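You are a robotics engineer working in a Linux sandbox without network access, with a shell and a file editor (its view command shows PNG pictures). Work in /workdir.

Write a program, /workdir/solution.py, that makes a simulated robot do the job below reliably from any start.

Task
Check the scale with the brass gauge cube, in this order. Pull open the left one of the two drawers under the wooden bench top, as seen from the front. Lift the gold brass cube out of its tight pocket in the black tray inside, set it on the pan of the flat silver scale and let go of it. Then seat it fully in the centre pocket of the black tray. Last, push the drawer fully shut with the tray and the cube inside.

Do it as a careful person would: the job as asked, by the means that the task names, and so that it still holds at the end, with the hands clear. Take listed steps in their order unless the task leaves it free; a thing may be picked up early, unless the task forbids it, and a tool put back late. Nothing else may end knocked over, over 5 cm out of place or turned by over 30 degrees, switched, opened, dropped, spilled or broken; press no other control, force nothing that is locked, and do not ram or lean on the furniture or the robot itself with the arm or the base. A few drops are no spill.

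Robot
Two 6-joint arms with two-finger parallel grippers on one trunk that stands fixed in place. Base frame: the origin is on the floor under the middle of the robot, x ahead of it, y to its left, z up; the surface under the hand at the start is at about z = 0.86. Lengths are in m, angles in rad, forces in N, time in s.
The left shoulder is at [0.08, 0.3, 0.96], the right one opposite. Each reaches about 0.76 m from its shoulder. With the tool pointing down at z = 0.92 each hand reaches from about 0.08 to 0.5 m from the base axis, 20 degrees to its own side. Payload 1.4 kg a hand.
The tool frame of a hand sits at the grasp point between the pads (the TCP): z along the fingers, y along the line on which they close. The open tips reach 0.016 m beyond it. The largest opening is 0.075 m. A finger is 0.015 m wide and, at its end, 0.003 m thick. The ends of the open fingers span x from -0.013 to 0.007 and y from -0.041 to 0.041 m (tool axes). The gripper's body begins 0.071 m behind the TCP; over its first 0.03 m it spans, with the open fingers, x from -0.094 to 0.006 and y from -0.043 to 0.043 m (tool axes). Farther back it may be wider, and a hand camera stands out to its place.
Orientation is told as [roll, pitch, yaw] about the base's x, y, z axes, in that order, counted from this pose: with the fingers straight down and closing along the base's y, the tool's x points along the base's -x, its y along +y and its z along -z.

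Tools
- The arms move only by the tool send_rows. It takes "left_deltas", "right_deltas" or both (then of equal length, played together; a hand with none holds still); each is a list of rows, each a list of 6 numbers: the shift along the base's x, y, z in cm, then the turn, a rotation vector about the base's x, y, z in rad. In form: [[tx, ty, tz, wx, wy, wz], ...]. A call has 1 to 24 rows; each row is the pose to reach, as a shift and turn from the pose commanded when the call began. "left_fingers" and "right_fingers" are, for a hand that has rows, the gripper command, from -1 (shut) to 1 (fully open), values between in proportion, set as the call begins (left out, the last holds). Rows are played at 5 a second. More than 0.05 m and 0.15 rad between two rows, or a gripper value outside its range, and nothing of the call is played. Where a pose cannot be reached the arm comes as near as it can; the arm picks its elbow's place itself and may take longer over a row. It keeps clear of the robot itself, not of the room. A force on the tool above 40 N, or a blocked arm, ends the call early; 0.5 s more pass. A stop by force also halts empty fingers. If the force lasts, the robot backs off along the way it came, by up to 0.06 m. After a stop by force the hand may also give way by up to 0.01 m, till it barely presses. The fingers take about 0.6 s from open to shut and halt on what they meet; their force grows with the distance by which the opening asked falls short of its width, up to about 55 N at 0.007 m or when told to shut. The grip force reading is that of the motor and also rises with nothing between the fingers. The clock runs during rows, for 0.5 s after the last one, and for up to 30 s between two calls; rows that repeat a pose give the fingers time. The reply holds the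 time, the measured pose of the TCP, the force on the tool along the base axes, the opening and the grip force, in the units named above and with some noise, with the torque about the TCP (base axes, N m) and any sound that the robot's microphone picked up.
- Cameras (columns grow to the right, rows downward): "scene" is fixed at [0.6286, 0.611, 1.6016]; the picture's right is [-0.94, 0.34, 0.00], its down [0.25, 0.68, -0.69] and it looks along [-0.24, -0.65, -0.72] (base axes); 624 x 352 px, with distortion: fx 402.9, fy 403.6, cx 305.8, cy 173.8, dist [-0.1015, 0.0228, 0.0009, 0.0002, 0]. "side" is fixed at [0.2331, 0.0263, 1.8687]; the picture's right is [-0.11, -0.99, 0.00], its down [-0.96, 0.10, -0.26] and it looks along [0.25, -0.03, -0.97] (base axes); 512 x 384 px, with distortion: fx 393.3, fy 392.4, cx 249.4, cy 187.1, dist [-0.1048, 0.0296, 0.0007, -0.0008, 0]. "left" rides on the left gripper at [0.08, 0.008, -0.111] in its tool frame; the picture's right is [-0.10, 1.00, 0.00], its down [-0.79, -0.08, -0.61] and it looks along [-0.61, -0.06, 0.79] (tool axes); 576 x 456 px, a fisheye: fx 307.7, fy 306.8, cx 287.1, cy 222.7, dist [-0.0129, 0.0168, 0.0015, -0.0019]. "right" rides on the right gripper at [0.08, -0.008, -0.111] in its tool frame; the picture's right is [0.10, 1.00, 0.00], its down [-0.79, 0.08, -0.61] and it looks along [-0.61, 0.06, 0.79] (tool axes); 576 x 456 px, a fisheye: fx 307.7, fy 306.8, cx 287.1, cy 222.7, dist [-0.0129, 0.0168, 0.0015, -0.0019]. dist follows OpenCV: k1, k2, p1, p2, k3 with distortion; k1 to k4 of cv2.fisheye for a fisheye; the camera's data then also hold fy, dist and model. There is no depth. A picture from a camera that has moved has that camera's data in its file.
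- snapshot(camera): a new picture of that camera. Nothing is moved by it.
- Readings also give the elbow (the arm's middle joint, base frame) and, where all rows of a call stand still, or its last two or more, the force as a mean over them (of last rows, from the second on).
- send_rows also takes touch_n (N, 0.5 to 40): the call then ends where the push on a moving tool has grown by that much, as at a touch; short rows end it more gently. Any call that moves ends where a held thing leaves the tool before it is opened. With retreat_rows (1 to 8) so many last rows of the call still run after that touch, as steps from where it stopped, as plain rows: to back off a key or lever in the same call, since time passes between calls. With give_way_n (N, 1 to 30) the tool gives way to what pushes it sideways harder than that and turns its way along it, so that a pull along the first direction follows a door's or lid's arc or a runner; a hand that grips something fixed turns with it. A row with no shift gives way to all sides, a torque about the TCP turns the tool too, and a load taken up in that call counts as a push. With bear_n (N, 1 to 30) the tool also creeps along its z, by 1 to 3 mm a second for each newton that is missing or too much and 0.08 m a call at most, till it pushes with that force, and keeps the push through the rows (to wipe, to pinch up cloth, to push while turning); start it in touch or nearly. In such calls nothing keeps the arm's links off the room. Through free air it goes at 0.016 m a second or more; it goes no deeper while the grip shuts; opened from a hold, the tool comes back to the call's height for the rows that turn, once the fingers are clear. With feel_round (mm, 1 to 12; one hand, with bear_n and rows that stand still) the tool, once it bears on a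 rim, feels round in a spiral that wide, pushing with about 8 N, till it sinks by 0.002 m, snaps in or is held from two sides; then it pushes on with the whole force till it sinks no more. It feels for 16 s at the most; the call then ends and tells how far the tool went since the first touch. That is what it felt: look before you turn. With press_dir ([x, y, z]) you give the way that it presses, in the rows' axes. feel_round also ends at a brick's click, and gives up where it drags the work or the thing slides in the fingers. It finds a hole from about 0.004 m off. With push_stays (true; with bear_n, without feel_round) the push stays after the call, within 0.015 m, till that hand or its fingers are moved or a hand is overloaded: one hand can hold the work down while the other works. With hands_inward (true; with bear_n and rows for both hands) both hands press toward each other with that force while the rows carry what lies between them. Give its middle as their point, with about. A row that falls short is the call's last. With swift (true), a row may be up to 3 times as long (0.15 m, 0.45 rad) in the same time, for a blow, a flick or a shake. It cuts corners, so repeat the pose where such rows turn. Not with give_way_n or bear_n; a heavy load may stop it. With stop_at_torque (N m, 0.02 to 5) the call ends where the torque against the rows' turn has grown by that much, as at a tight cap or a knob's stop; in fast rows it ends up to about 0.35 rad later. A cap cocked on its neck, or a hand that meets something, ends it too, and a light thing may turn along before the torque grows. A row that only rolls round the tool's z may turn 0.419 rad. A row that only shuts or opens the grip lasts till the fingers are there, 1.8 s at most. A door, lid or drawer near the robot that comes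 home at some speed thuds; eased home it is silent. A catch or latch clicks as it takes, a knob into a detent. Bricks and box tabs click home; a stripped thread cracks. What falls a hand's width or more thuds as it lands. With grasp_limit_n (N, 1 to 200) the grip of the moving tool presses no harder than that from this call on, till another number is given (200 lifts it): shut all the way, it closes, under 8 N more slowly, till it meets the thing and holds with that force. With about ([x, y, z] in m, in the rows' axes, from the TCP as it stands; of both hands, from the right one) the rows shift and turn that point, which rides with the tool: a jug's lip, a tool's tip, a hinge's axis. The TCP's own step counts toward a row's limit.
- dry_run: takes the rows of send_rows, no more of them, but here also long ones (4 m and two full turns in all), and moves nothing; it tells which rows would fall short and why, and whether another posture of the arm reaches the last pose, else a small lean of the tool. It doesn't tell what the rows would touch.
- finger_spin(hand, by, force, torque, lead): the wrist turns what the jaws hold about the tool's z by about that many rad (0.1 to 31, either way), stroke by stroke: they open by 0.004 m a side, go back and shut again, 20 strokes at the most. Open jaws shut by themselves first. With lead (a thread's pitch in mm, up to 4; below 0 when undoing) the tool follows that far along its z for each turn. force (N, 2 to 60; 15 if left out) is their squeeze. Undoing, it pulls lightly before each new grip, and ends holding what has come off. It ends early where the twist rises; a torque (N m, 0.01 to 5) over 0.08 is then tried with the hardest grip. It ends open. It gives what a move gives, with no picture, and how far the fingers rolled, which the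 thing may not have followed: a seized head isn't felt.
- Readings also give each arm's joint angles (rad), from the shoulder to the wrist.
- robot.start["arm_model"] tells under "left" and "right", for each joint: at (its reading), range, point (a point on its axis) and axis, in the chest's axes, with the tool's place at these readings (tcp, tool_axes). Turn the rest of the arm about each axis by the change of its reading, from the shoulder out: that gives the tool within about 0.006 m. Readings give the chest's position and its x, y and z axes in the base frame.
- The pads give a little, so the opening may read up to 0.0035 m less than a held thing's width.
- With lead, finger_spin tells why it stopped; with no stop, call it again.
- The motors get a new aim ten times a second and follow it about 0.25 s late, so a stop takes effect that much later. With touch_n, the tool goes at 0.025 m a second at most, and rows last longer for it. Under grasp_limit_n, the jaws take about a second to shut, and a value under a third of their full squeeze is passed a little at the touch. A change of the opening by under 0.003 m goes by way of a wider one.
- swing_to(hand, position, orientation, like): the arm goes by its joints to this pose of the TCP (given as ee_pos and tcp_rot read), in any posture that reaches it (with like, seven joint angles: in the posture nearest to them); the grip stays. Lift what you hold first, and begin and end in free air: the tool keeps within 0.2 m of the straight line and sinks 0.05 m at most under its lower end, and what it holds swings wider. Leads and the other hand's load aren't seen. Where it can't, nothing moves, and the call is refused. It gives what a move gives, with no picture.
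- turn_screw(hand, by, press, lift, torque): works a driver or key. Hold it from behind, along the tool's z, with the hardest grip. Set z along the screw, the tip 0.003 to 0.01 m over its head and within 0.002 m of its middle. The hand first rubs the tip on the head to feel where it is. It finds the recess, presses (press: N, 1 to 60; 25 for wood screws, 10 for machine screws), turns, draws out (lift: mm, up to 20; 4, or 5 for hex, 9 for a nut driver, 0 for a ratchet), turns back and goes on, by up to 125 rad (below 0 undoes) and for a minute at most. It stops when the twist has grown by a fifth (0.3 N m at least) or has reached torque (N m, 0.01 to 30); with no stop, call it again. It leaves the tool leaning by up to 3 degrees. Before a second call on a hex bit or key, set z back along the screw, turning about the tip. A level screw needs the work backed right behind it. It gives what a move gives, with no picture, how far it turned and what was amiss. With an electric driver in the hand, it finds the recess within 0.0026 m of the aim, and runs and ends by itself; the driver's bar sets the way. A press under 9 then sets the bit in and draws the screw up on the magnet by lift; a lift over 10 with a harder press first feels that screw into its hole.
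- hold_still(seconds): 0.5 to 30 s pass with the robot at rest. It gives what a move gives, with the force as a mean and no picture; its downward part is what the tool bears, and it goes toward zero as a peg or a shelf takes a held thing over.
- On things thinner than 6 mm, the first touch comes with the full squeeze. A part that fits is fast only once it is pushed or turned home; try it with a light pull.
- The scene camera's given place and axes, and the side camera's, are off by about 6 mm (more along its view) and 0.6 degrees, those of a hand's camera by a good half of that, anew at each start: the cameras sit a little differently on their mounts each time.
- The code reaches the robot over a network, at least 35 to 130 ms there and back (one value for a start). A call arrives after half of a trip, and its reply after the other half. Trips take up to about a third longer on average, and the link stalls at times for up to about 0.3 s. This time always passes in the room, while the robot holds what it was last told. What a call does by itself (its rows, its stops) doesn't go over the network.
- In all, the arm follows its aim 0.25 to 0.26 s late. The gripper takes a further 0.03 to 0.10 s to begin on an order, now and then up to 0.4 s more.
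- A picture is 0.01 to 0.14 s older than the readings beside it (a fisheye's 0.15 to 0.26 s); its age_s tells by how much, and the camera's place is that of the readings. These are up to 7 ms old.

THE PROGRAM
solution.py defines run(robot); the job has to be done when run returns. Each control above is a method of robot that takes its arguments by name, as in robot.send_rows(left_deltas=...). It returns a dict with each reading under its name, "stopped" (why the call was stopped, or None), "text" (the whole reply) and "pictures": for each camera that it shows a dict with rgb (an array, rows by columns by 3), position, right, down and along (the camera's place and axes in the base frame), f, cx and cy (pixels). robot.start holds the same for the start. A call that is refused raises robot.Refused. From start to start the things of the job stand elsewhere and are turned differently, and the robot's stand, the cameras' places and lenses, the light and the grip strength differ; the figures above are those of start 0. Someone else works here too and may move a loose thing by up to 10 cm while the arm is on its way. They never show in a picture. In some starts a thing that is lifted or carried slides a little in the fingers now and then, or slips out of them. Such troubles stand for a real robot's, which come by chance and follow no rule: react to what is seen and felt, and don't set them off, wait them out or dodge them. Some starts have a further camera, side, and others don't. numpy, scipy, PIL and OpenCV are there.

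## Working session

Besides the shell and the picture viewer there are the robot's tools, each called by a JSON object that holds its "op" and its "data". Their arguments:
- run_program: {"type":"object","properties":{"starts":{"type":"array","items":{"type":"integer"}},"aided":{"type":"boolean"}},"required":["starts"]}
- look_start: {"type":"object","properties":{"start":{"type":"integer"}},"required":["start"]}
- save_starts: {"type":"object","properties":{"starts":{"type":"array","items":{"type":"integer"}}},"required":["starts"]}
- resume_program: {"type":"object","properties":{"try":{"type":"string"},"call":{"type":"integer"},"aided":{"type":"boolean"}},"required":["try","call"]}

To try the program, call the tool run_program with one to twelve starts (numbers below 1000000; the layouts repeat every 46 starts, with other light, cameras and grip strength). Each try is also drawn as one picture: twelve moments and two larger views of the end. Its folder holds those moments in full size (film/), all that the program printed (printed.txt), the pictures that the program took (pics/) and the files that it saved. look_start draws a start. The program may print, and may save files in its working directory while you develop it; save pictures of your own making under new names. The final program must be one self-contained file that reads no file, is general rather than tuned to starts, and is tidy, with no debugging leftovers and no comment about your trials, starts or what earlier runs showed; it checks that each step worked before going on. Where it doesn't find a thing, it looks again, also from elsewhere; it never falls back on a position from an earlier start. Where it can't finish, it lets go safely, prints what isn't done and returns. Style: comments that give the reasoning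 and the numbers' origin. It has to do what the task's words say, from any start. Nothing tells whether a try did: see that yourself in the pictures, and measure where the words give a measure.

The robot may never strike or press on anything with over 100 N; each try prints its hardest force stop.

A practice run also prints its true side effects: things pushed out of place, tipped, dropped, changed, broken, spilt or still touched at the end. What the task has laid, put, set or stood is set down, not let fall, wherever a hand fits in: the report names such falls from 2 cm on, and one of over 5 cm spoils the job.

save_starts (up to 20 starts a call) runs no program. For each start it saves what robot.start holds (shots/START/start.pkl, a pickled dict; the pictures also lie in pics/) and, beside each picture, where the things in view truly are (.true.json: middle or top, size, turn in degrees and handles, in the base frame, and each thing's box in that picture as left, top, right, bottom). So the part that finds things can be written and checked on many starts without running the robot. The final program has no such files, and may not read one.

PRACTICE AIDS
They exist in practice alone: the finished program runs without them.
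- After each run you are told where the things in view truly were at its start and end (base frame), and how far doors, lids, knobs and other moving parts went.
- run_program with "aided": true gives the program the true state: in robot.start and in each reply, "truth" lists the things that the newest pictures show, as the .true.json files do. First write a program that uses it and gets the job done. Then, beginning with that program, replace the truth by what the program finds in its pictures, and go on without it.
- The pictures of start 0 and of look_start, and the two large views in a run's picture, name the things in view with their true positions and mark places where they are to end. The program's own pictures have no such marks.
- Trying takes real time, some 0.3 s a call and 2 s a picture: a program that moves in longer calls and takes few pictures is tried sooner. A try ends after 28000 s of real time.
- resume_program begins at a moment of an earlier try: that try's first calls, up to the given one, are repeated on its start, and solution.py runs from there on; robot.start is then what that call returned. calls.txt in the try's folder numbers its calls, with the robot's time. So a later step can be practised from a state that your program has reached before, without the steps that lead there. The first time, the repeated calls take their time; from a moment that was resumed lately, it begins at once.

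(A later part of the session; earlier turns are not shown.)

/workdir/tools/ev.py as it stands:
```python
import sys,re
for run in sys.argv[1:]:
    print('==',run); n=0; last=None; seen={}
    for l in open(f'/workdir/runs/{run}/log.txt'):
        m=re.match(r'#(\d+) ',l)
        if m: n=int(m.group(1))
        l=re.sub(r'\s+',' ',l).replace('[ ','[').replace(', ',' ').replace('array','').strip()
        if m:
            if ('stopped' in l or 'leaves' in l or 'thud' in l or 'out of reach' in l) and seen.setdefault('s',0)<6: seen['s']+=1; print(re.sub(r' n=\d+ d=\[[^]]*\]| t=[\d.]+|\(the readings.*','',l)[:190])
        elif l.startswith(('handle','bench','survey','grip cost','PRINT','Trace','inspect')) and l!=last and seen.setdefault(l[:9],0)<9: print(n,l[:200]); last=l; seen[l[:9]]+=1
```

View /tmp/ov.png

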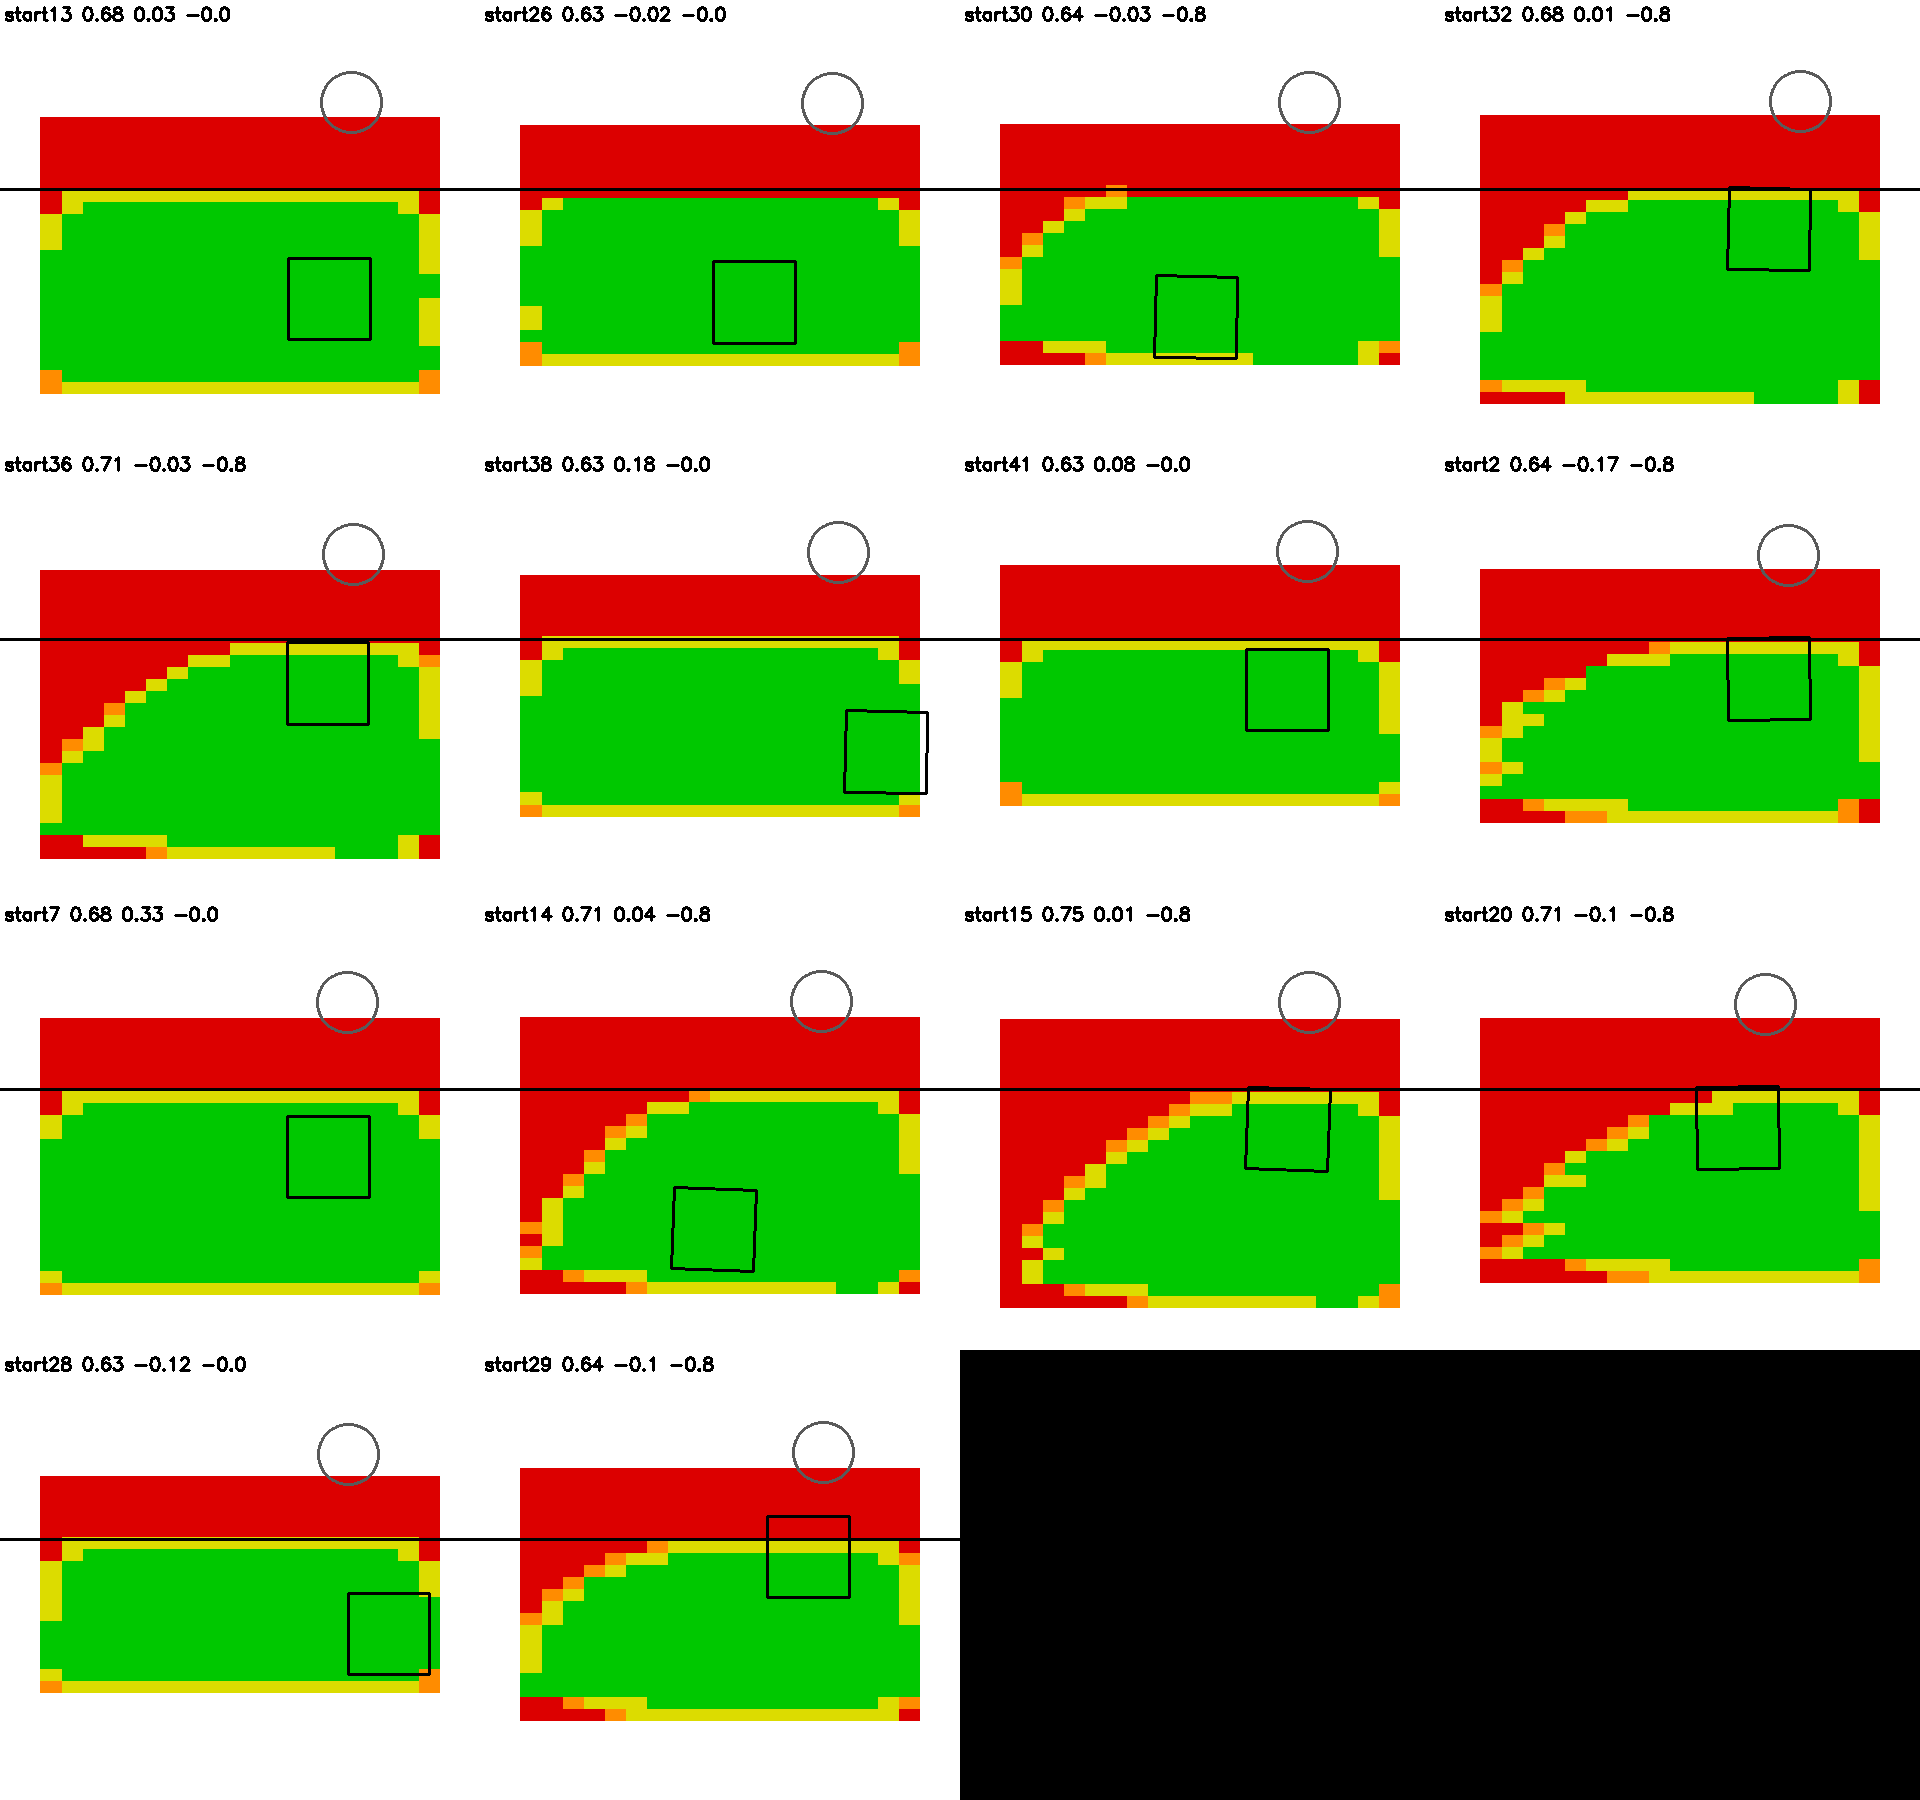

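{"op": "run_program", "data": {"starts": [1024,1025,1026,1027,1028,1029,1030,1031,1032,1033,1034,1035], "aided": true}}

```text
start 1024: the program ran to its end; ended at 229 s after 119 calls; force stops 2, the hardest at 40 N; side effects: none; picture: runs/050_start1024/film.png
truly, at the start (base frame, m): left inspection bench drawer middle [0.851, -0.167, 0.737], slid to 0.0 (shut 0.0, open 0.445); parts scale pan top [0.684, -0.26, 0.878], turned -135.0 degrees; parts scale tare button middle [0.572, -0.226, 0.879], slid to -0.0 (shut 0.0, open 0.002); hand brush middle [0.318, -0.502, 0.899], turned -132.0 degrees
truly, at the end (base frame, m): left inspection bench drawer middle [0.851, -0.167, 0.737], slid to -0.0 (shut 0.0, open 0.445); parts scale pan top [0.684, -0.26, 0.878], turned -135.0 degrees; hand brush middle [0.318, -0.502, 0.899], turned -132.0 degrees; inspection card middle [0.537, -0.636, 0.86], turned -131.0 degrees; right inspection bench drawer middle [0.35, -0.667, 0.737], slid to 0.0 (shut 0.0, open 0.445); microfibre cloth middle [0.131, -0.812, 0.863]
truly, parts that move: left inspection bench drawer slides from 0 (shut) to 445 (open) mm: 0 at the start, 0 to 422.1 on the way, -0 at the end; parts scale tare button slides from 0 (shut) to 2 (open) mm: -0 at the start, -0 to -0 on the way, -0 at the end; right inspection bench drawer slides from 0 (shut) to 445 (open) mm: 0 at the start, 0 to 0 on the way, 0 at the end; press ram slides from 0 (shut) to 38 (open) mm: -0 at the start, -0 to -0 on the way, -0 at the end; press lever turns from 0 (shut) to 90 (open) degrees: -0 at the start, -0 to -0 on the way, -0 at the end
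#118 Done: shut the drawer.

start 1025: the program ran to its end; ended at 516 s after 325 calls; force stops 0; side effects: plastic cube was pushed out of place; picture: runs/050_start1025/film.png
truly, at the start (base frame, m): left inspection bench drawer middle [0.869, 0.034, 0.737], slid to 0.0 (shut 0.0, open 0.445); parts scale pan top [0.818, -0.15, 0.878], turned -90.0 degrees
truly, at the end (base frame, m): left inspection bench drawer middle [0.869, 0.034, 0.737], slid to -0.0 (shut 0.0, open 0.445); brass cube middle [0.895, -0.109, 0.727], turned 139.0 degrees; parts scale pan top [0.818, -0.15, 0.878], turned -90.0 degrees
truly, parts that move: left inspection bench drawer slides from 0 (shut) to 445 (open) mm: 0 at the start, 0 to 426.5 on the way, -0 at the end; parts scale tare button slides from 0 (shut) to 2 (open) mm: -0 at the start, -0 to -0 on the way, -0 at the end; press ram slides from 0 (shut) to 38 (open) mm: -0 at the start, -0 to -0 on the way, -0 at the end; press lever turns from 0 (shut) to 90 (open) degrees: -0 at the start, -0 to -0 on the way, -0 at the end
#118 Setback: the cube has slipped out of the fingers.
#181 Setback: the cube has slipped out of the fingers.
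#197 Setback: the cube has slipped out of the fingers.
#229 Setback: the cube's corner is not in the pocket.
#244 Setback: the cube's corner is not in the pocket.
#324 Done: shut the drawer.

start 1026: the program ran to its end; ended at 336 s after 202 calls; force stops 0; side effects: none; picture: runs/050_start1026/film.png
truly, at the start (base frame, m): left inspection bench drawer middle [0.851, -0.096, 0.737], slid to 0.0 (shut 0.0, open 0.445); parts scale pan top [0.684, -0.19, 0.878], turned -135.0 degrees; parts scale tare button middle [0.572, -0.155, 0.879], slid to -0.0 (shut 0.0, open 0.002); parts scale middle [0.672, -0.177, 0.869], turned -135.0 degrees; hand brush middle [0.318, -0.432, 0.899], turned -132.0 degrees; inspection card middle [0.537, -0.566, 0.86], turned -131.0 degrees; right inspection bench drawer middle [0.35, -0.596, 0.737], slid to 0.0 (shut 0.0, open 0.445); reject dish middle [0.467, -0.721, 0.881], turned -135.0 degrees; ink pad middle [0.679, -0.707, 0.868], turned -135.0 degrees
truly, at the end (base frame, m): left inspection bench drawer middle [0.851, -0.096, 0.737], slid to -0.0 (shut 0.0, open 0.445); brass cube middle [0.831, -0.078, 0.727], turned 135.0 degrees; parts scale pan top [0.684, -0.19, 0.878], turned -135.0 degrees; hand brush middle [0.318, -0.432, 0.899], turned -132.0 degrees; microfibre cloth middle [0.131, -0.741, 0.863]; inspection card middle [0.537, -0.566, 0.86], turned -131.0 degrees; right inspection bench drawer middle [0.35, -0.596, 0.737], slid to 0.0 (shut 0.0, open 0.445); reject dish middle [0.467, -0.721, 0.881], turned -135.0 degrees
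truly, parts that move: left inspection bench drawer slides from 0 (shut) to 445 (open) mm: 0 at the start, 0 to 422.8 on the way, -0 at the end; parts scale tare button slides from 0 (shut) to 2 (open) mm: -0 at the start, -0 to -0 on the way, -0 at the end; right inspection bench drawer slides from 0 (shut) to 445 (open) mm: 0 at the start, 0 to 0 on the way, 0 at the end; press ram slides from 0 (shut) to 38 (open) mm: -0 at the start, -0 to -0 on the way, -0 at the end; press lever turns from 0 (shut) to 90 (open) degrees: -0 at the start, -0 to -0 on the way, -0 at the end
#201 Done: shut the drawer.

start 1027: the program ran to its end; ended at 264 s after 144 calls; force stops 0; side effects: none; picture: runs/050_start1027/film.png
truly, at the start (base frame, m): left inspection bench drawer middle [0.886, -0.131, 0.737], slid to 0.0 (shut 0.0, open 0.445); parts scale pan top [0.72, -0.225, 0.878], turned -135.0 degrees; hand brush middle [0.353, -0.467, 0.899], turned -132.0 degrees; parts scale tare button middle [0.607, -0.19, 0.879], slid to -0.0 (shut 0.0, open 0.002); right inspection bench drawer middle [0.386, -0.632, 0.737], slid to 0.0 (shut 0.0, open 0.445); inspection card middle [0.573, -0.601, 0.86], turned -131.0 degrees; parts scale middle [0.707, -0.212, 0.869], turned -135.0 degrees
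truly, at the end (base frame, m): left inspection bench drawer middle [0.886, -0.131, 0.737], slid to -0.0 (shut 0.0, open 0.445); brass cube middle [0.895, -0.35, 0.727], turned -46.0 degrees; parts scale pan top [0.72, -0.225, 0.878], turned -135.0 degrees; hand brush middle [0.353, -0.467, 0.899], turned -132.0 degrees; microfibre cloth middle [0.166, -0.777, 0.863]; right inspection bench drawer middle [0.386, -0.632, 0.737], slid to 0.0 (shut 0.0, open 0.445); inspection card middle [0.573, -0.601, 0.86], turned -131.0 degrees
truly, parts that move: left inspection bench drawer slides from 0 (shut) to 445 (open) mm: 0 at the start, 0 to 441.5 on the way, -0 at the end; parts scale tare button slides from 0 (shut) to 2 (open) mm: -0 at the start, -0 to -0 on the way, -0 at the end; right inspection bench drawer slides from 0 (shut) to 445 (open) mm: 0 at the start, 0 to 0 on the way, 0 at the end; press ram slides from 0 (shut) to 38 (open) mm: -0 at the start, -0 to -0 on the way, -0 at the end; press lever turns from 0 (shut) to 90 (open) degrees: -0 at the start, -0 to -0 on the way, -0 at the end
#143 Done: shut the drawer.

start 1028: the program ran to its end; ended at 332 s after 195 calls; force stops 0; side effects: none; picture: runs/050_start1028/film.png
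truly, at the start (base frame, m): left inspection bench drawer middle [0.819, 0.184, 0.737], slid to 0.0 (shut 0.0, open 0.445); parts scale pan top [0.768, 0.0, 0.878], turned -90.0 degrees; hand brush middle [0.68, -0.43, 0.899], turned -87.0 degrees; parts scale tare button middle [0.664, -0.055, 0.879], slid to -0.0 (shut 0.0, open 0.002)
truly, at the end (base frame, m): left inspection bench drawer middle [0.819, 0.184, 0.737], slid to -0.0 (shut 0.0, open 0.445); brass cube middle [0.916, 0.039, 0.727], turned -1.0 degrees; parts scale pan top [0.768, 0.0, 0.878], turned -90.0 degrees
truly, parts that move: left inspection bench drawer slides from 0 (shut) to 445 (open) mm: 0 at the start, 0 to 435.3 on the way, -0 at the end; parts scale tare button slides from 0 (shut) to 2 (open) mm: -0 at the start, -0 to -0 on the way, -0 at the end; press ram slides from 0 (shut) to 38 (open) mm: -0 at the start, -0 to -0 on the way, -0 at the end; press lever turns from 0 (shut) to 90 (open) degrees: -0 at the start, -0 to -0 on the way, -0 at the end
#60 Setback: the cube's place has turned out to be beyond reach.
#194 Done: shut the drawer.

start 1029: the program ran to its end; ended at 348 s after 206 calls; force stops 0; side effects: none; picture: runs/050_start1029/film.png
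truly, at the start (base frame, m): left inspection bench drawer middle [0.869, 0.034, 0.737], slid to 0.0 (shut 0.0, open 0.445); parts scale pan top [0.818, -0.15, 0.878], turned -90.0 degrees
truly, at the end (base frame, m): left inspection bench drawer middle [0.869, 0.034, 0.737], slid to -0.0 (shut 0.0, open 0.445); parts scale pan top [0.818, -0.15, 0.878], turned -90.0 degrees
truly, parts that move: left inspection bench drawer slides from 0 (shut) to 445 (open) mm: 0 at the start, 0 to 417.6 on the way, -0 at the end; parts scale tare button slides from 0 (shut) to 2 (open) mm: -0 at the start, -0 to -0 on the way, -0 at the end; press ram slides from 0 (shut) to 38 (open) mm: -0 at the start, -0 to -0 on the way, -0 at the end; press lever turns from 0 (shut) to 90 (open) degrees: -0 at the start, -0 to -0 on the way, -0 at the end
#26 Setback: the tray is not where it was.
#205 Done: shut the drawer.

start 1030: the program ran to its end; ended at 293 s after 175 calls; force stops 0; side effects: none; picture: runs/050_start1030/film.png
truly, at the start (base frame, m): left inspection bench drawer middle [0.816, -0.131, 0.737], slid to 0.0 (shut 0.0, open 0.445); parts scale pan top [0.649, -0.225, 0.878], turned -135.0 degrees; parts scale tare button middle [0.537, -0.19, 0.879], slid to -0.0 (shut 0.0, open 0.002); hand brush middle [0.283, -0.467, 0.899], turned -132.0 degrees; parts scale middle [0.636, -0.212, 0.869], turned -135.0 degrees; inspection card middle [0.502, -0.601, 0.86], turned -131.0 degrees; right inspection bench drawer middle [0.315, -0.632, 0.737], slid to 0.0 (shut 0.0, open 0.445)
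truly, at the end (base frame, m): left inspection bench drawer middle [0.816, -0.131, 0.737], slid to -0.0 (shut 0.0, open 0.445); brass cube middle [0.752, -0.152, 0.727], turned -45.0 degrees; parts scale pan top [0.649, -0.225, 0.878], turned -135.0 degrees; black sample tray middle centre pocket top [0.752, -0.154, 0.715], turned -136.0 degrees; hand brush middle [0.283, -0.467, 0.899], turned -132.0 degrees; inspection card middle [0.502, -0.601, 0.86], turned -131.0 degrees; right inspection bench drawer middle [0.315, -0.632, 0.737], slid to 0.0 (shut 0.0, open 0.445); reject dish middle [0.431, -0.757, 0.881], turned -135.0 degrees; microfibre cloth middle [0.096, -0.777, 0.863]; parts scale tare button middle [0.537, -0.19, 0.879], slid to -0.0 (shut 0.0, open 0.002)
truly, parts that move: left inspection bench drawer slides from 0 (shut) to 445 (open) mm: 0 at the start, 0 to 386.3 on the way, -0 at the end; parts scale tare button slides from 0 (shut) to 2 (open) mm: -0 at the start, -0 to -0 on the way, -0 at the end; right inspection bench drawer slides from 0 (shut) to 445 (open) mm: 0 at the start, 0 to 0 on the way, 0 at the end; press ram slides from 0 (shut) to 38 (open) mm: -0 at the start, -0 to -0 on the way, -0 at the end; press lever turns from 0 (shut) to 90 (open) degrees: -0 at the start, -0 to -0 on the way, -0 at the end
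#112 Setback: the fingers did not close squarely on the cube.
#174 Done: shut the drawer.

start 1031: the program ran to its end; ended at 253 s after 144 calls; force stops 0; side effects: none; picture: runs/050_start1031/film.png
truly, at the start (base frame, m): left inspection bench drawer middle [0.819, -0.016, 0.737], slid to 0.0 (shut 0.0, open 0.445); parts scale pan top [0.768, -0.2, 0.878], turned -90.0 degrees; parts scale tare button middle [0.664, -0.255, 0.879], slid to -0.0 (shut 0.0, open 0.002)
truly, at the end (base frame, m): left inspection bench drawer middle [0.819, -0.016, 0.737], slid to -0.0 (shut 0.0, open 0.445); parts scale pan top [0.768, -0.2, 0.878], turned -90.0 degrees
truly, parts that move: left inspection bench drawer slides from 0 (shut) to 445 (open) mm: 0 at the start, 0 to 376.9 on the way, -0 at the end; parts scale tare button slides from 0 (shut) to 2 (open) mm: -0 at the start, -0 to -0 on the way, -0 at the end; press ram slides from 0 (shut) to 38 (open) mm: -0 at the start, -0 to -0 on the way, -0 at the end; press lever turns from 0 (shut) to 90 (open) degrees: -0 at the start, -0 to -0 on the way, -0 at the end
#143 Done: shut the drawer.

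start 1032: the program ran to its end; ended at 240 s after 152 calls; force stops 0; side effects: none; picture: runs/050_start1032/film.png
truly, at the start (base frame, m): left inspection bench drawer middle [0.851, -0.237, 0.737], slid to 0.0 (shut 0.0, open 0.445); parts scale pan top [0.684, -0.331, 0.878], turned -135.0 degrees; parts scale tare button middle [0.572, -0.296, 0.879], slid to -0.0 (shut 0.0, open 0.002); hand brush middle [0.318, -0.573, 0.899], turned -132.0 degrees; parts scale middle [0.672, -0.318, 0.869], turned -135.0 degrees
truly, at the end (base frame, m): left inspection bench drawer middle [0.851, -0.237, 0.737], slid to -0.0 (shut 0.0, open 0.445); parts scale pan top [0.684, -0.331, 0.878], turned -135.0 degrees; hand brush middle [0.318, -0.573, 0.899], turned -132.0 degrees; parts scale tare button middle [0.572, -0.296, 0.879], slid to -0.0 (shut 0.0, open 0.002)
truly, parts that move: left inspection bench drawer slides from 0 (shut) to 445 (open) mm: 0 at the start, 0 to 413.1 on the way, -0 at the end; parts scale tare button slides from 0 (shut) to 2 (open) mm: -0 at the start, -0 to -0 on the way, -0 at the end; press ram slides from 0 (shut) to 38 (open) mm: -0 at the start, -0 to -0 on the way, -0 at the end; press lever turns from 0 (shut) to 90 (open) degrees: -0 at the start, -0 to -0 on the way, -0 at the end
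#81 Setback: the cube has slipped out of the fingers.
#151 Done: shut the drawer.

start 1033: the program ran to its end; ended at 357 s after 214 calls; force stops 0; side effects: none; picture: runs/050_start1033/film.png
truly, at the start (base frame, m): left inspection bench drawer middle [0.819, -0.016, 0.737], slid to 0.0 (shut 0.0, open 0.445); parts scale pan top [0.768, -0.2, 0.878], turned -90.0 degrees; parts scale tare button middle [0.664, -0.255, 0.879], slid to -0.0 (shut 0.0, open 0.002)
truly, at the end (base frame, m): left inspection bench drawer middle [0.819, -0.016, 0.737], slid to -0.0 (shut 0.0, open 0.445); parts scale pan top [0.768, -0.2, 0.878], turned -90.0 degrees
truly, parts that move: left inspection bench drawer slides from 0 (shut) to 445 (open) mm: 0 at the start, 0 to 369.8 on the way, -0 at the end; parts scale tare button slides from 0 (shut) to 2 (open) mm: -0 at the start, -0 to -0 on the way, -0 at the end; press ram slides from 0 (shut) to 38 (open) mm: -0 at the start, -0 to -0 on the way, -0 at the end; press lever turns from 0 (shut) to 90 (open) degrees: -0 at the start, -0 to -0 on the way, -0 at the end
#47 Setback: the cube's place has turned out to be beyond reach.
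#50 Setback: the tray has been moved.
#51 Setback: the cube has slipped out of the fingers.
#213 Done: shut the drawer.

start 1034: the program ran to its end; ended at 329 s after 206 calls; force stops 0; side effects: none; picture: runs/050_start1034/film.png
truly, at the start (base frame, m): left inspection bench drawer middle [0.869, 0.034, 0.737], slid to 0.0 (shut 0.0, open 0.445); parts scale pan top [0.818, -0.15, 0.878], turned -90.0 degrees; parts scale tare button middle [0.714, -0.205, 0.879], slid to -0.0 (shut 0.0, open 0.002)
truly, at the end (base frame, m): left inspection bench drawer middle [0.869, 0.034, 0.737], slid to -0.0 (shut 0.0, open 0.445); brass cube middle [0.835, -0.081, 0.727], turned 89.0 degrees; parts scale pan top [0.818, -0.15, 0.878], turned -90.0 degrees
truly, parts that move: left inspection bench drawer slides from 0 (shut) to 445 (open) mm: 0 at the start, 0 to 415.7 on the way, -0 at the end; parts scale tare button slides from 0 (shut) to 2 (open) mm: -0 at the start, -0 to -0 on the way, -0 at the end; press ram slides from 0 (shut) to 38 (open) mm: -0 at the start, -0 to -0 on the way, -0 at the end; press lever turns from 0 (shut) to 90 (open) degrees: -0 at the start, -0 to -0 on the way, -0 at the end
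#205 Done: shut the drawer.

start 1035: the program ran to its end; ended at 247 s after 134 calls; force stops 0; side effects: none; picture: runs/050_start1035/film.png
truly, at the start (base frame, m): left inspection bench drawer middle [0.78, -0.167, 0.737], slid to 0.0 (shut 0.0, open 0.445); parts scale pan top [0.614, -0.26, 0.878], turned -135.0 degrees; hand brush middle [0.247, -0.502, 0.899], turned -132.0 degrees; inspection card middle [0.467, -0.636, 0.86], turned -131.0 degrees; right inspection bench drawer middle [0.28, -0.667, 0.737], slid to 0.0 (shut 0.0, open 0.445); parts scale tare button middle [0.501, -0.226, 0.879], slid to -0.0 (shut 0.0, open 0.002); reject dish middle [0.396, -0.792, 0.881], turned -135.0 degrees; microfibre cloth middle [0.06, -0.812, 0.863]; parts scale middle [0.601, -0.247, 0.869], turned -135.0 degrees
truly, at the end (base frame, m): left inspection bench drawer middle [0.78, -0.167, 0.737], slid to -0.0 (shut 0.0, open 0.445); brass cube middle [0.618, -0.291, 0.727], turned -134.0 degrees; parts scale pan top [0.614, -0.26, 0.878], turned -135.0 degrees; hand brush middle [0.247, -0.502, 0.899], turned -132.0 degrees; inspection card middle [0.467, -0.636, 0.86], turned -131.0 degrees; parts scale tare button middle [0.501, -0.226, 0.879], slid to -0.0 (shut 0.0, open 0.002); right inspection bench drawer middle [0.28, -0.667, 0.737], slid to 0.0 (shut 0.0, open 0.445); reject dish middle [0.396, -0.792, 0.881], turned -135.0 degrees
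truly, parts that move: left inspection bench drawer slides from 0 (shut) to 445 (open) mm: 0 at the start, 0 to 364.1 on the way, -0 at the end; right inspection bench drawer slides from 0 (shut) to 445 (open) mm: 0 at the start, 0 to 0 on the way, 0 at the end; parts scale tare button slides from 0 (shut) to 2 (open) mm: -0 at the start, -0 to -0 on the way, -0 at the end; press ram slides from 0 (shut) to 38 (open) mm: -0 at the start, -0 to -0 on the way, -0 at the end; press lever turns from 0 (shut) to 90 (open) degrees: -0 at the start, -0 to -0 on the way, -0 at the end
#38 Setback: the cube has slipped out of the fingers.
#59 Setback: the scale has been moved.
#133 Done: shut the drawer.
```

```bash
cd /workdir && for s in 1024 1025 1026 1027 1028 1029 1030 1031 1032 1033 1034 1035; do echo "$s $(grep inspect runs/050_start$s/log.txt | cut -c1-220)"; done; python3 tools/ev.py 050_start1025 050_start1028 050_start1033 | grep -v "survey\|handle\|bench"
```

```text
1024    inspect True az14 el51 r0.19 along -1.3 across -3.9 off 1.9 | az120 el41 r0.20 along -0.9 across 1.2 off 1.4  TRUE cube rel [ 0.7  0.7 12. ] yaw 0.0 tilt 0
1025    inspect True az26 el44 r0.19 along -0.8 across 1.0 off 1.1 | az-49 el39 r0.22 along -1.1 across -0.1 off 0.6  TRUE cube rel [ 0.9 -1.1 12. ] yaw -45.0 tilt 90
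1026    inspect True az32 el47 r0.22 along -3.4 across -0.1 off 1.2 | az-46 el48 r0.22 along -2.2 across -0.6 off 1.7  TRUE cube rel [-1.4 -1.4 12. ] yaw 0.0 tilt 0
1027    inspect True az31 el44 r0.24 along -1.9 across 1.6 off 1.2 | az-22 el42 r0.27 along -3.7 across -0.7 off 0.5  TRUE cube rel [-1.4  1.4 12. ] yaw 0.0 tilt 0
1028    inspect True az9 el45 r0.24 along -3.0 across -0.1 off 1.0 | az-81 el44 r0.24 along -1.0 across 1.0 off 0.8  TRUE cube rel [-1.  1. 12.] yaw -1.0 tilt 0
1029    inspect True az35 el63 r0.19 along 1.0 across 0.9 off 1.3 | az106 el38 r0.25 along -4.0 across 2.6 off 0.1  TRUE cube rel [ 0.9 -1.1 12. ] yaw -1.0 tilt 0
1030    inspect True az16 el55 r0.21 along -0.6 across -0.3 off 2.1 | az91 el46 r0.23 along -2.7 across 0.8 off 1.7  TRUE cube rel [-1.4  1.4 12. ] yaw 1.0 tilt 0
1031    inspect True az9 el52 r0.20 along 0.7 across 0.4 off 0.7 | az-63 el42 r0.24 along 0.9 across -0.9 off 1.3  TRUE cube rel [-1.  0. 12.] yaw -3.0 tilt 0
1032    inspect True az23 el42 r0.24 along -2.9 across 0.9 off 0.6 | az-22 el43 r0.22 along -2.7 across -1.7 off 0.8  TRUE cube rel [-1.4  0.  12. ] yaw 33.0 tilt 90
1033    inspect True az22 el53 r0.21 along -0.3 across 0.5 off 1.3 | az102 el42 r0.24 along -1.6 across -0.7 off 1.5  TRUE cube rel [-1.  0. 12.] yaw 0.0 tilt 0
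1034    inspect True az16 el52 r0.21 along -1.8 across -2.5 off 1.2 | az97 el42 r0.23 along -2.7 across 0.3 off 0.8  TRUE cube rel [ 1.  0. 12.] yaw -1.0 tilt 0
1035    inspect True az13 el57 r0.19 along 2.0 across -0.1 off 1.4 | az104 el40 r0.23 along -3.5 across 2.0 off 0.9  TRUE cube rel [-0.7 -0.7 12. ] yaw 1.0 tilt 0
== 050_start1025
16 PRINT Done: open the left drawer.
20 grip cost 33.9 left heading -87 tilt 32 opening 0.416
20 grip cost 32.2 right heading 3 tilt 0 opening 0.443
20 grip cost 35.2 left heading -87 tilt 44 opening 0.366
20 grip cost 41.4 right heading 93 tilt 16 opening 0.316
20 grip cost 33.9 left heading -87 tilt 32 opening 0.416
54 grip cost 30.9 right heading 1 tilt 48 opening 0.416
54 grip cost 29.4 right heading 1 tilt 48 opening 0.443
54 grip cost 33.5 right heading 1 tilt 52 opening 0.366
54 grip cost 1164.8 right heading 9 tilt 60 opening 0.316
91 PRINT Done: set the cube on the scale.
#117 r withdraw<pick p=[0.7665 -0.1857 0.9633] F=[-7.2 -1.4 0.4] gap=0.0001/0.1 stopped in row 3 (right hand): the held thing left the tool; the commanded pose is now the measured one ['stop
118 PRINT Setback: the cube has slipped out of the fingers.
#181 r travel<land<seat p=[0.4737 -0.1216 0.8552] F=[-0.1 0.4 -0.2] gap=0.0002/0.1 stopped in row 14 (right hand): the held thing left the tool; the commanded pose is now the measured one ['
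181 PRINT Setback: the cube has slipped out of the fingers.
#197 r pick p=[0.5015 -0.0653 0.7742] F=[-4.6 -3.2 -0.3] gap=0.0/45.8 stopped in row 3 (right hand): the held thing left the tool; the commanded pose is now the measured one ['stopped in row
197 PRINT Setback: the cube has slipped out of the fingers.
229 PRINT Setback: the cube's corner is not in the pocket.
314 inspect True az26 el44 r0.19 along -0.8 across 1.0 off 1.1 | az-49 el39 r0.22 along -1.1 across -0.1 off 0.6 TRUE cube rel [0.9 -1.1 12. ] yaw -45.0 tilt 90
314 PRINT Done: seat the cube in the centre pocket.
324 PRINT Done: shut the drawer.
== 050_start1028
17 PRINT Done: open the left drawer.
21 grip cost 31.1 left heading -90 tilt 48 opening 0.369
21 grip cost 25.2 left heading -90 tilt 52 opening 0.443
21 grip cost 73.4 left heading -0 tilt 40 opening 0.319
21 grip cost 2352.2 left heading -0 tilt 56 opening 0.269
34 grip cost 26.1 left heading -91 tilt 52 opening 0.442
60 PRINT Setback: the cube's place has turned out to be beyond reach.
77 PRINT Done: set the cube on the scale.
77 grip cost 25.1 left heading -7 tilt 68 opening 0.442
77 grip cost 25.1 left heading -7 tilt 68 opening 0.443
77 grip cost 28.8 left heading -7 tilt 68 opening 0.392
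77 grip cost 35.1 left heading -7 tilt 68 opening 0.342
174 inspect True az9 el45 r0.24 along -3.0 across -0.1 off 1.0 | az-81 el44 r0.24 along -1.0 across 1.0 off 0.8 TRUE cube rel [-1. 1. 12.] yaw -1.0 tilt 0
174 PRINT Done: seat the cube in the centre pocket.
194 PRINT Done: shut the drawer.
== 050_start1033
17 PRINT Done: open the left drawer.
24 grip cost 8.4 right heading 100 tilt 48 opening 0.371
47 PRINT Setback: the cube's place has turned out to be beyond reach.
50 PRINT Setback: the tray has been moved.
#51 r travel<land<set_down p=[0.4748 -0.1446 0.8302] F=[0.3 -0.3 -0.1] gap=0.0/3.4 stopped in row 1 (right hand): the held thing left the tool; the commanded pose is now the measured one ['s
51 PRINT Setback: the cube has slipped out of the fingers.
53 grip cost 12.5 right heading 60 tilt 4 opening 0.371
53 grip cost 12.2 right heading 60 tilt -8 opening 0.443
53 grip cost 14.3 right heading 60 tilt 32 opening 0.321
53 grip cost 43.3 right heading 52 tilt 56 opening 0.271
53 grip cost 12.5 right heading 60 tilt 4 opening 0.371
85 grip cost 9.8 right heading 64 tilt 44 opening 0.371
116 PRINT Done: set the cube on the scale.
116 grip cost 7.4 right heading -1 tilt 60 opening 0.371
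152 grip cost 0.2 right heading 106 tilt 20 opening 0.371
203 inspect True az22 el53 r0.21 along -0.3 across 0.5 off 1.3 | az102 el42 r0.24 along -1.6 across -0.7 off 1.5 TRUE cube rel [-1. 0. 12.] yaw 0.0 tilt 0
203 PRINT Done: seat the cube in the centre pocket.
213 PRINT Done: shut the drawer.
```

```bash
cd /workdir && sed -n '/^#52 /,/^#63 /p' runs/050_start1028/log.txt | cut -c1-230; echo; sed -n '/^#40 /,/^#54 /p' runs/050_start1033/log.txt | cut -c1-230
```

```text
#52 snap left pick TRUE cube rel [-36. -28.  83.] yaw -1.0 tilt 1
   in hand [10.8 -0.9  8.2] tilt 52.9 change [ 3.3 -0.1 -4.4] [0.  0.9 0. ] 
#53 t=110.1 l travel<land<set_down n=18 d=[207.1  68.8 174.4] p=[0.6602, 0.072, 0.9722] F=[-2.3, 1.0, -3.6] gap=0.0246/33.4  
#54 snap left take_bearings<land<set_down TRUE cube rel [-113.   65.   84.] yaw -16.0 tilt 10
   bearings drift [  9.  -12.3  -6.3] lean [ 2.2  0.5 -4.3]  held [-119.4   67.2   86.5] yaw -15.8 lean [-4.7  3.9]
#55 t=113.0 l settle<land<set_down n=6 d=[ 43.5 -20.  -29.3] p=[0.7058, 0.0546, 0.9611] F=[-11.2, 4.6, -3.5] gap=0.0246/33.8  
#56 t=114.0 l settle<land<set_down n=2 d=[ -1.5  -2.5 -18.2] p=[0.7054, 0.0522, 0.9435] F=[-9.0, 4.0, -2.5] gap=0.0246/33.8  
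#57 snap left take_bearings<land<set_down TRUE cube rel [-66.  49.  56.] yaw -15.0 tilt 11
   bearings drift [-2.4 -3.   0.4] lean [ 2.3  0.5 -4.3]  held [-71.   49.5  57.3] yaw -14.7 lean [-6.6  1.9]
#58 t=115.9 l settle<land<set_down n=3 d=[  5.2  -2.9 -20.4] p=[0.7087, 0.0505, 0.924] F=[-13.4, 6.1, -1.9] gap=0.0246/33.7  
#59 t=116.7 l settle<land<set_down n=1 d=[ 1.4 -0.9 -1.3] p=[0.7098, 0.05, 0.9188] F=[0.7, 0.2, -0.9] gap=0.0246/33.6  
#60 t=117.5 l settle<land<set_down n=1 d=[ 0.9 -0.6  4. ] p=[0.7115, 0.0489, 0.9188] F=[3.1, -0.4, -0.2] gap=0.0246/34.0  
PRINT Setback: the cube's place has turned out to be beyond reach.
#61 t=120.4 l travel<land<set_down n=4 d=[-54.1  14.4  57.5] p=[0.6604, 0.0625, 0.9721] F=[12.2, -4.5, -0.5] gap=0.0246/33.2  
#62 snap left take_bearings<land<set_down TRUE cube rel [-110.   59.   84.] yaw -15.0 tilt 15
   bearings drift [ 1.2  0.1 -0.3] lean [ 2.7  0.7 -4.1]  held [-117.7   60.8   85.5] yaw -15.1 lean [-9.2  2.5]
#63 t=123.2 l settle<land<set_down n=5 d=[ 36.7 -11.7 -28.9] p=[0.6914, 0.0493, 0.9506] F=[2.1, -0.3, -1.0] gap=0.0246/33.4  

#40 t=77.6 r pick n=3 d=[ 0.  0. 20.] p=[0.3903, -0.0348, 0.7649] F=[3.0, -0.1, -4.8] gap=0.0243/35.7  
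#41 t=79.1 r withdraw<pick n=5 d=[  1.1 -18.   41.2] p=[0.3897, -0.0523, 0.8039] F=[0.4, 1.8, -3.7] gap=0.0243/34.9  
#42 snap right pick TRUE cube rel [-39. -57.  79.] yaw -2.0 tilt 1
   in hand [14.  -0.8  3.4] tilt 52.2 change [  7.3  -0.9 -10.7] [0.  3.9 0. ] 
#43 t=85.9 r travel<land<set_down n=19 d=[ 280.  -162.7  184.1] p=[0.6695, -0.2091, 0.9915] F=[-16.2, -2.3, -6.3] gap=0.0244/35.4  
#44 snap right take_bearings<land<set_down TRUE cube rel [-115.   -9.  104.] yaw 5.0 tilt 7
   in hand [14.4 -1.4  2.4] tilt 44.9 change [ 0.4 -0.5 -1. ] [ 0.  -7.3  0. ] 
   bearings drift [18.6  3.2 -2.2] lean [-4.1  2.3  1.4]  held [-122.8  -13.6  106.1] yaw 8.6 lean [-7.2 -3.6]
#45 t=89.1 r settle<land<set_down n=7 d=[ 35.5   6.2 -52.5] p=[0.7075, -0.204, 0.9366] F=[7.8, 2.9, 0.2] gap=0.0244/35.9  
#46 t=89.8 r settle<land<set_down n=1 d=[-3.5  0.6  2.5] p=[0.7042, -0.2039, 0.9383] F=[8.2, 1.1, 0.6] gap=0.0244/35.3  
#47 t=90.6 r settle<land<set_down n=1 d=[0.9 0.6 1.2] p=[0.7045, -0.2037, 0.9378] F=[-5.3, -0.9, -2.6] gap=0.0244/34.8  
PRINT Setback: the cube's place has turned out to be beyond reach.
#48 t=97.3 r travel<land<set_down n=24 d=[-256.8   44.2  -89.1] p=[0.4498, -0.1599, 0.8595] F=[1.9, 0.2, -0.2] gap=0.0244/35.3  
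#49 t=98.6 r travel<land<set_down n=4 d=[ 21.4  14.4 -33.6] p=[0.4733, -0.1454, 0.8305] F=[0.6, 0.8, 2.6] gap=0.0246/0.1  
#50 snap right take_bearings<land<set_down TRUE cube rel [  38. -173.    9.] yaw -31.0 tilt 20
PRINT Setback: the tray has been moved.
#51 t=102.4 r travel<land<set_down n=14 d=[ 16.  -51.9   1.7] p=[0.4748, -0.1446, 0.8302] F=[0.3, -0.3, -0.1] gap=0.0/3.4 stopped in row 1 (right hand): the held thing left the tool; the commanded pose is now the measured one ['st
PRINT Setback: the cube has slipped out of the fingers.
#52 t=104.8 r travel<face<survey n=9 d=[-53.8   9.1  62.3] p=[0.4196, -0.1371, 0.8856] F=[-1.7, -1.3, -2.0] gap=0.075/0.0  
#53 snap right survey<find_missing TRUE cube rel [  46. -172.    4.] yaw -30.0 tilt 0
   spot [  45.8 -172.5    6.8] yaw -30.6 lean [-0.5  0.3]
   survey opening 0.371 true 0.3697 tray (array([-199.2,    7.7]), 0) scale [ 129.6 -212.3] ['err [-4.  3.  2.] yaw 0.0 lean [-2.1  1.6  1.9]']
   grip cost 12.5 right heading 60 tilt 4 opening 0.371
   grip cost 12.5 right heading 60 tilt 4 opening 0.371
   grip cost 12.2 right heading 60 tilt -8 opening 0.443
   grip cost 14.3 right heading 60 tilt 32 opening 0.321
   grip cost 43.3 right heading 52 tilt 56 opening 0.271
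   grip cost 12.5 right heading 60 tilt 4 opening 0.371
#54 t=113.0 r travel<pick n=8 d=[ 53.2 -54.2 -48.1] p=[0.4735, -0.1894, 0.8477] F=[-2.0, -0.4, 0.7] gap=0.0459/0.0  
```

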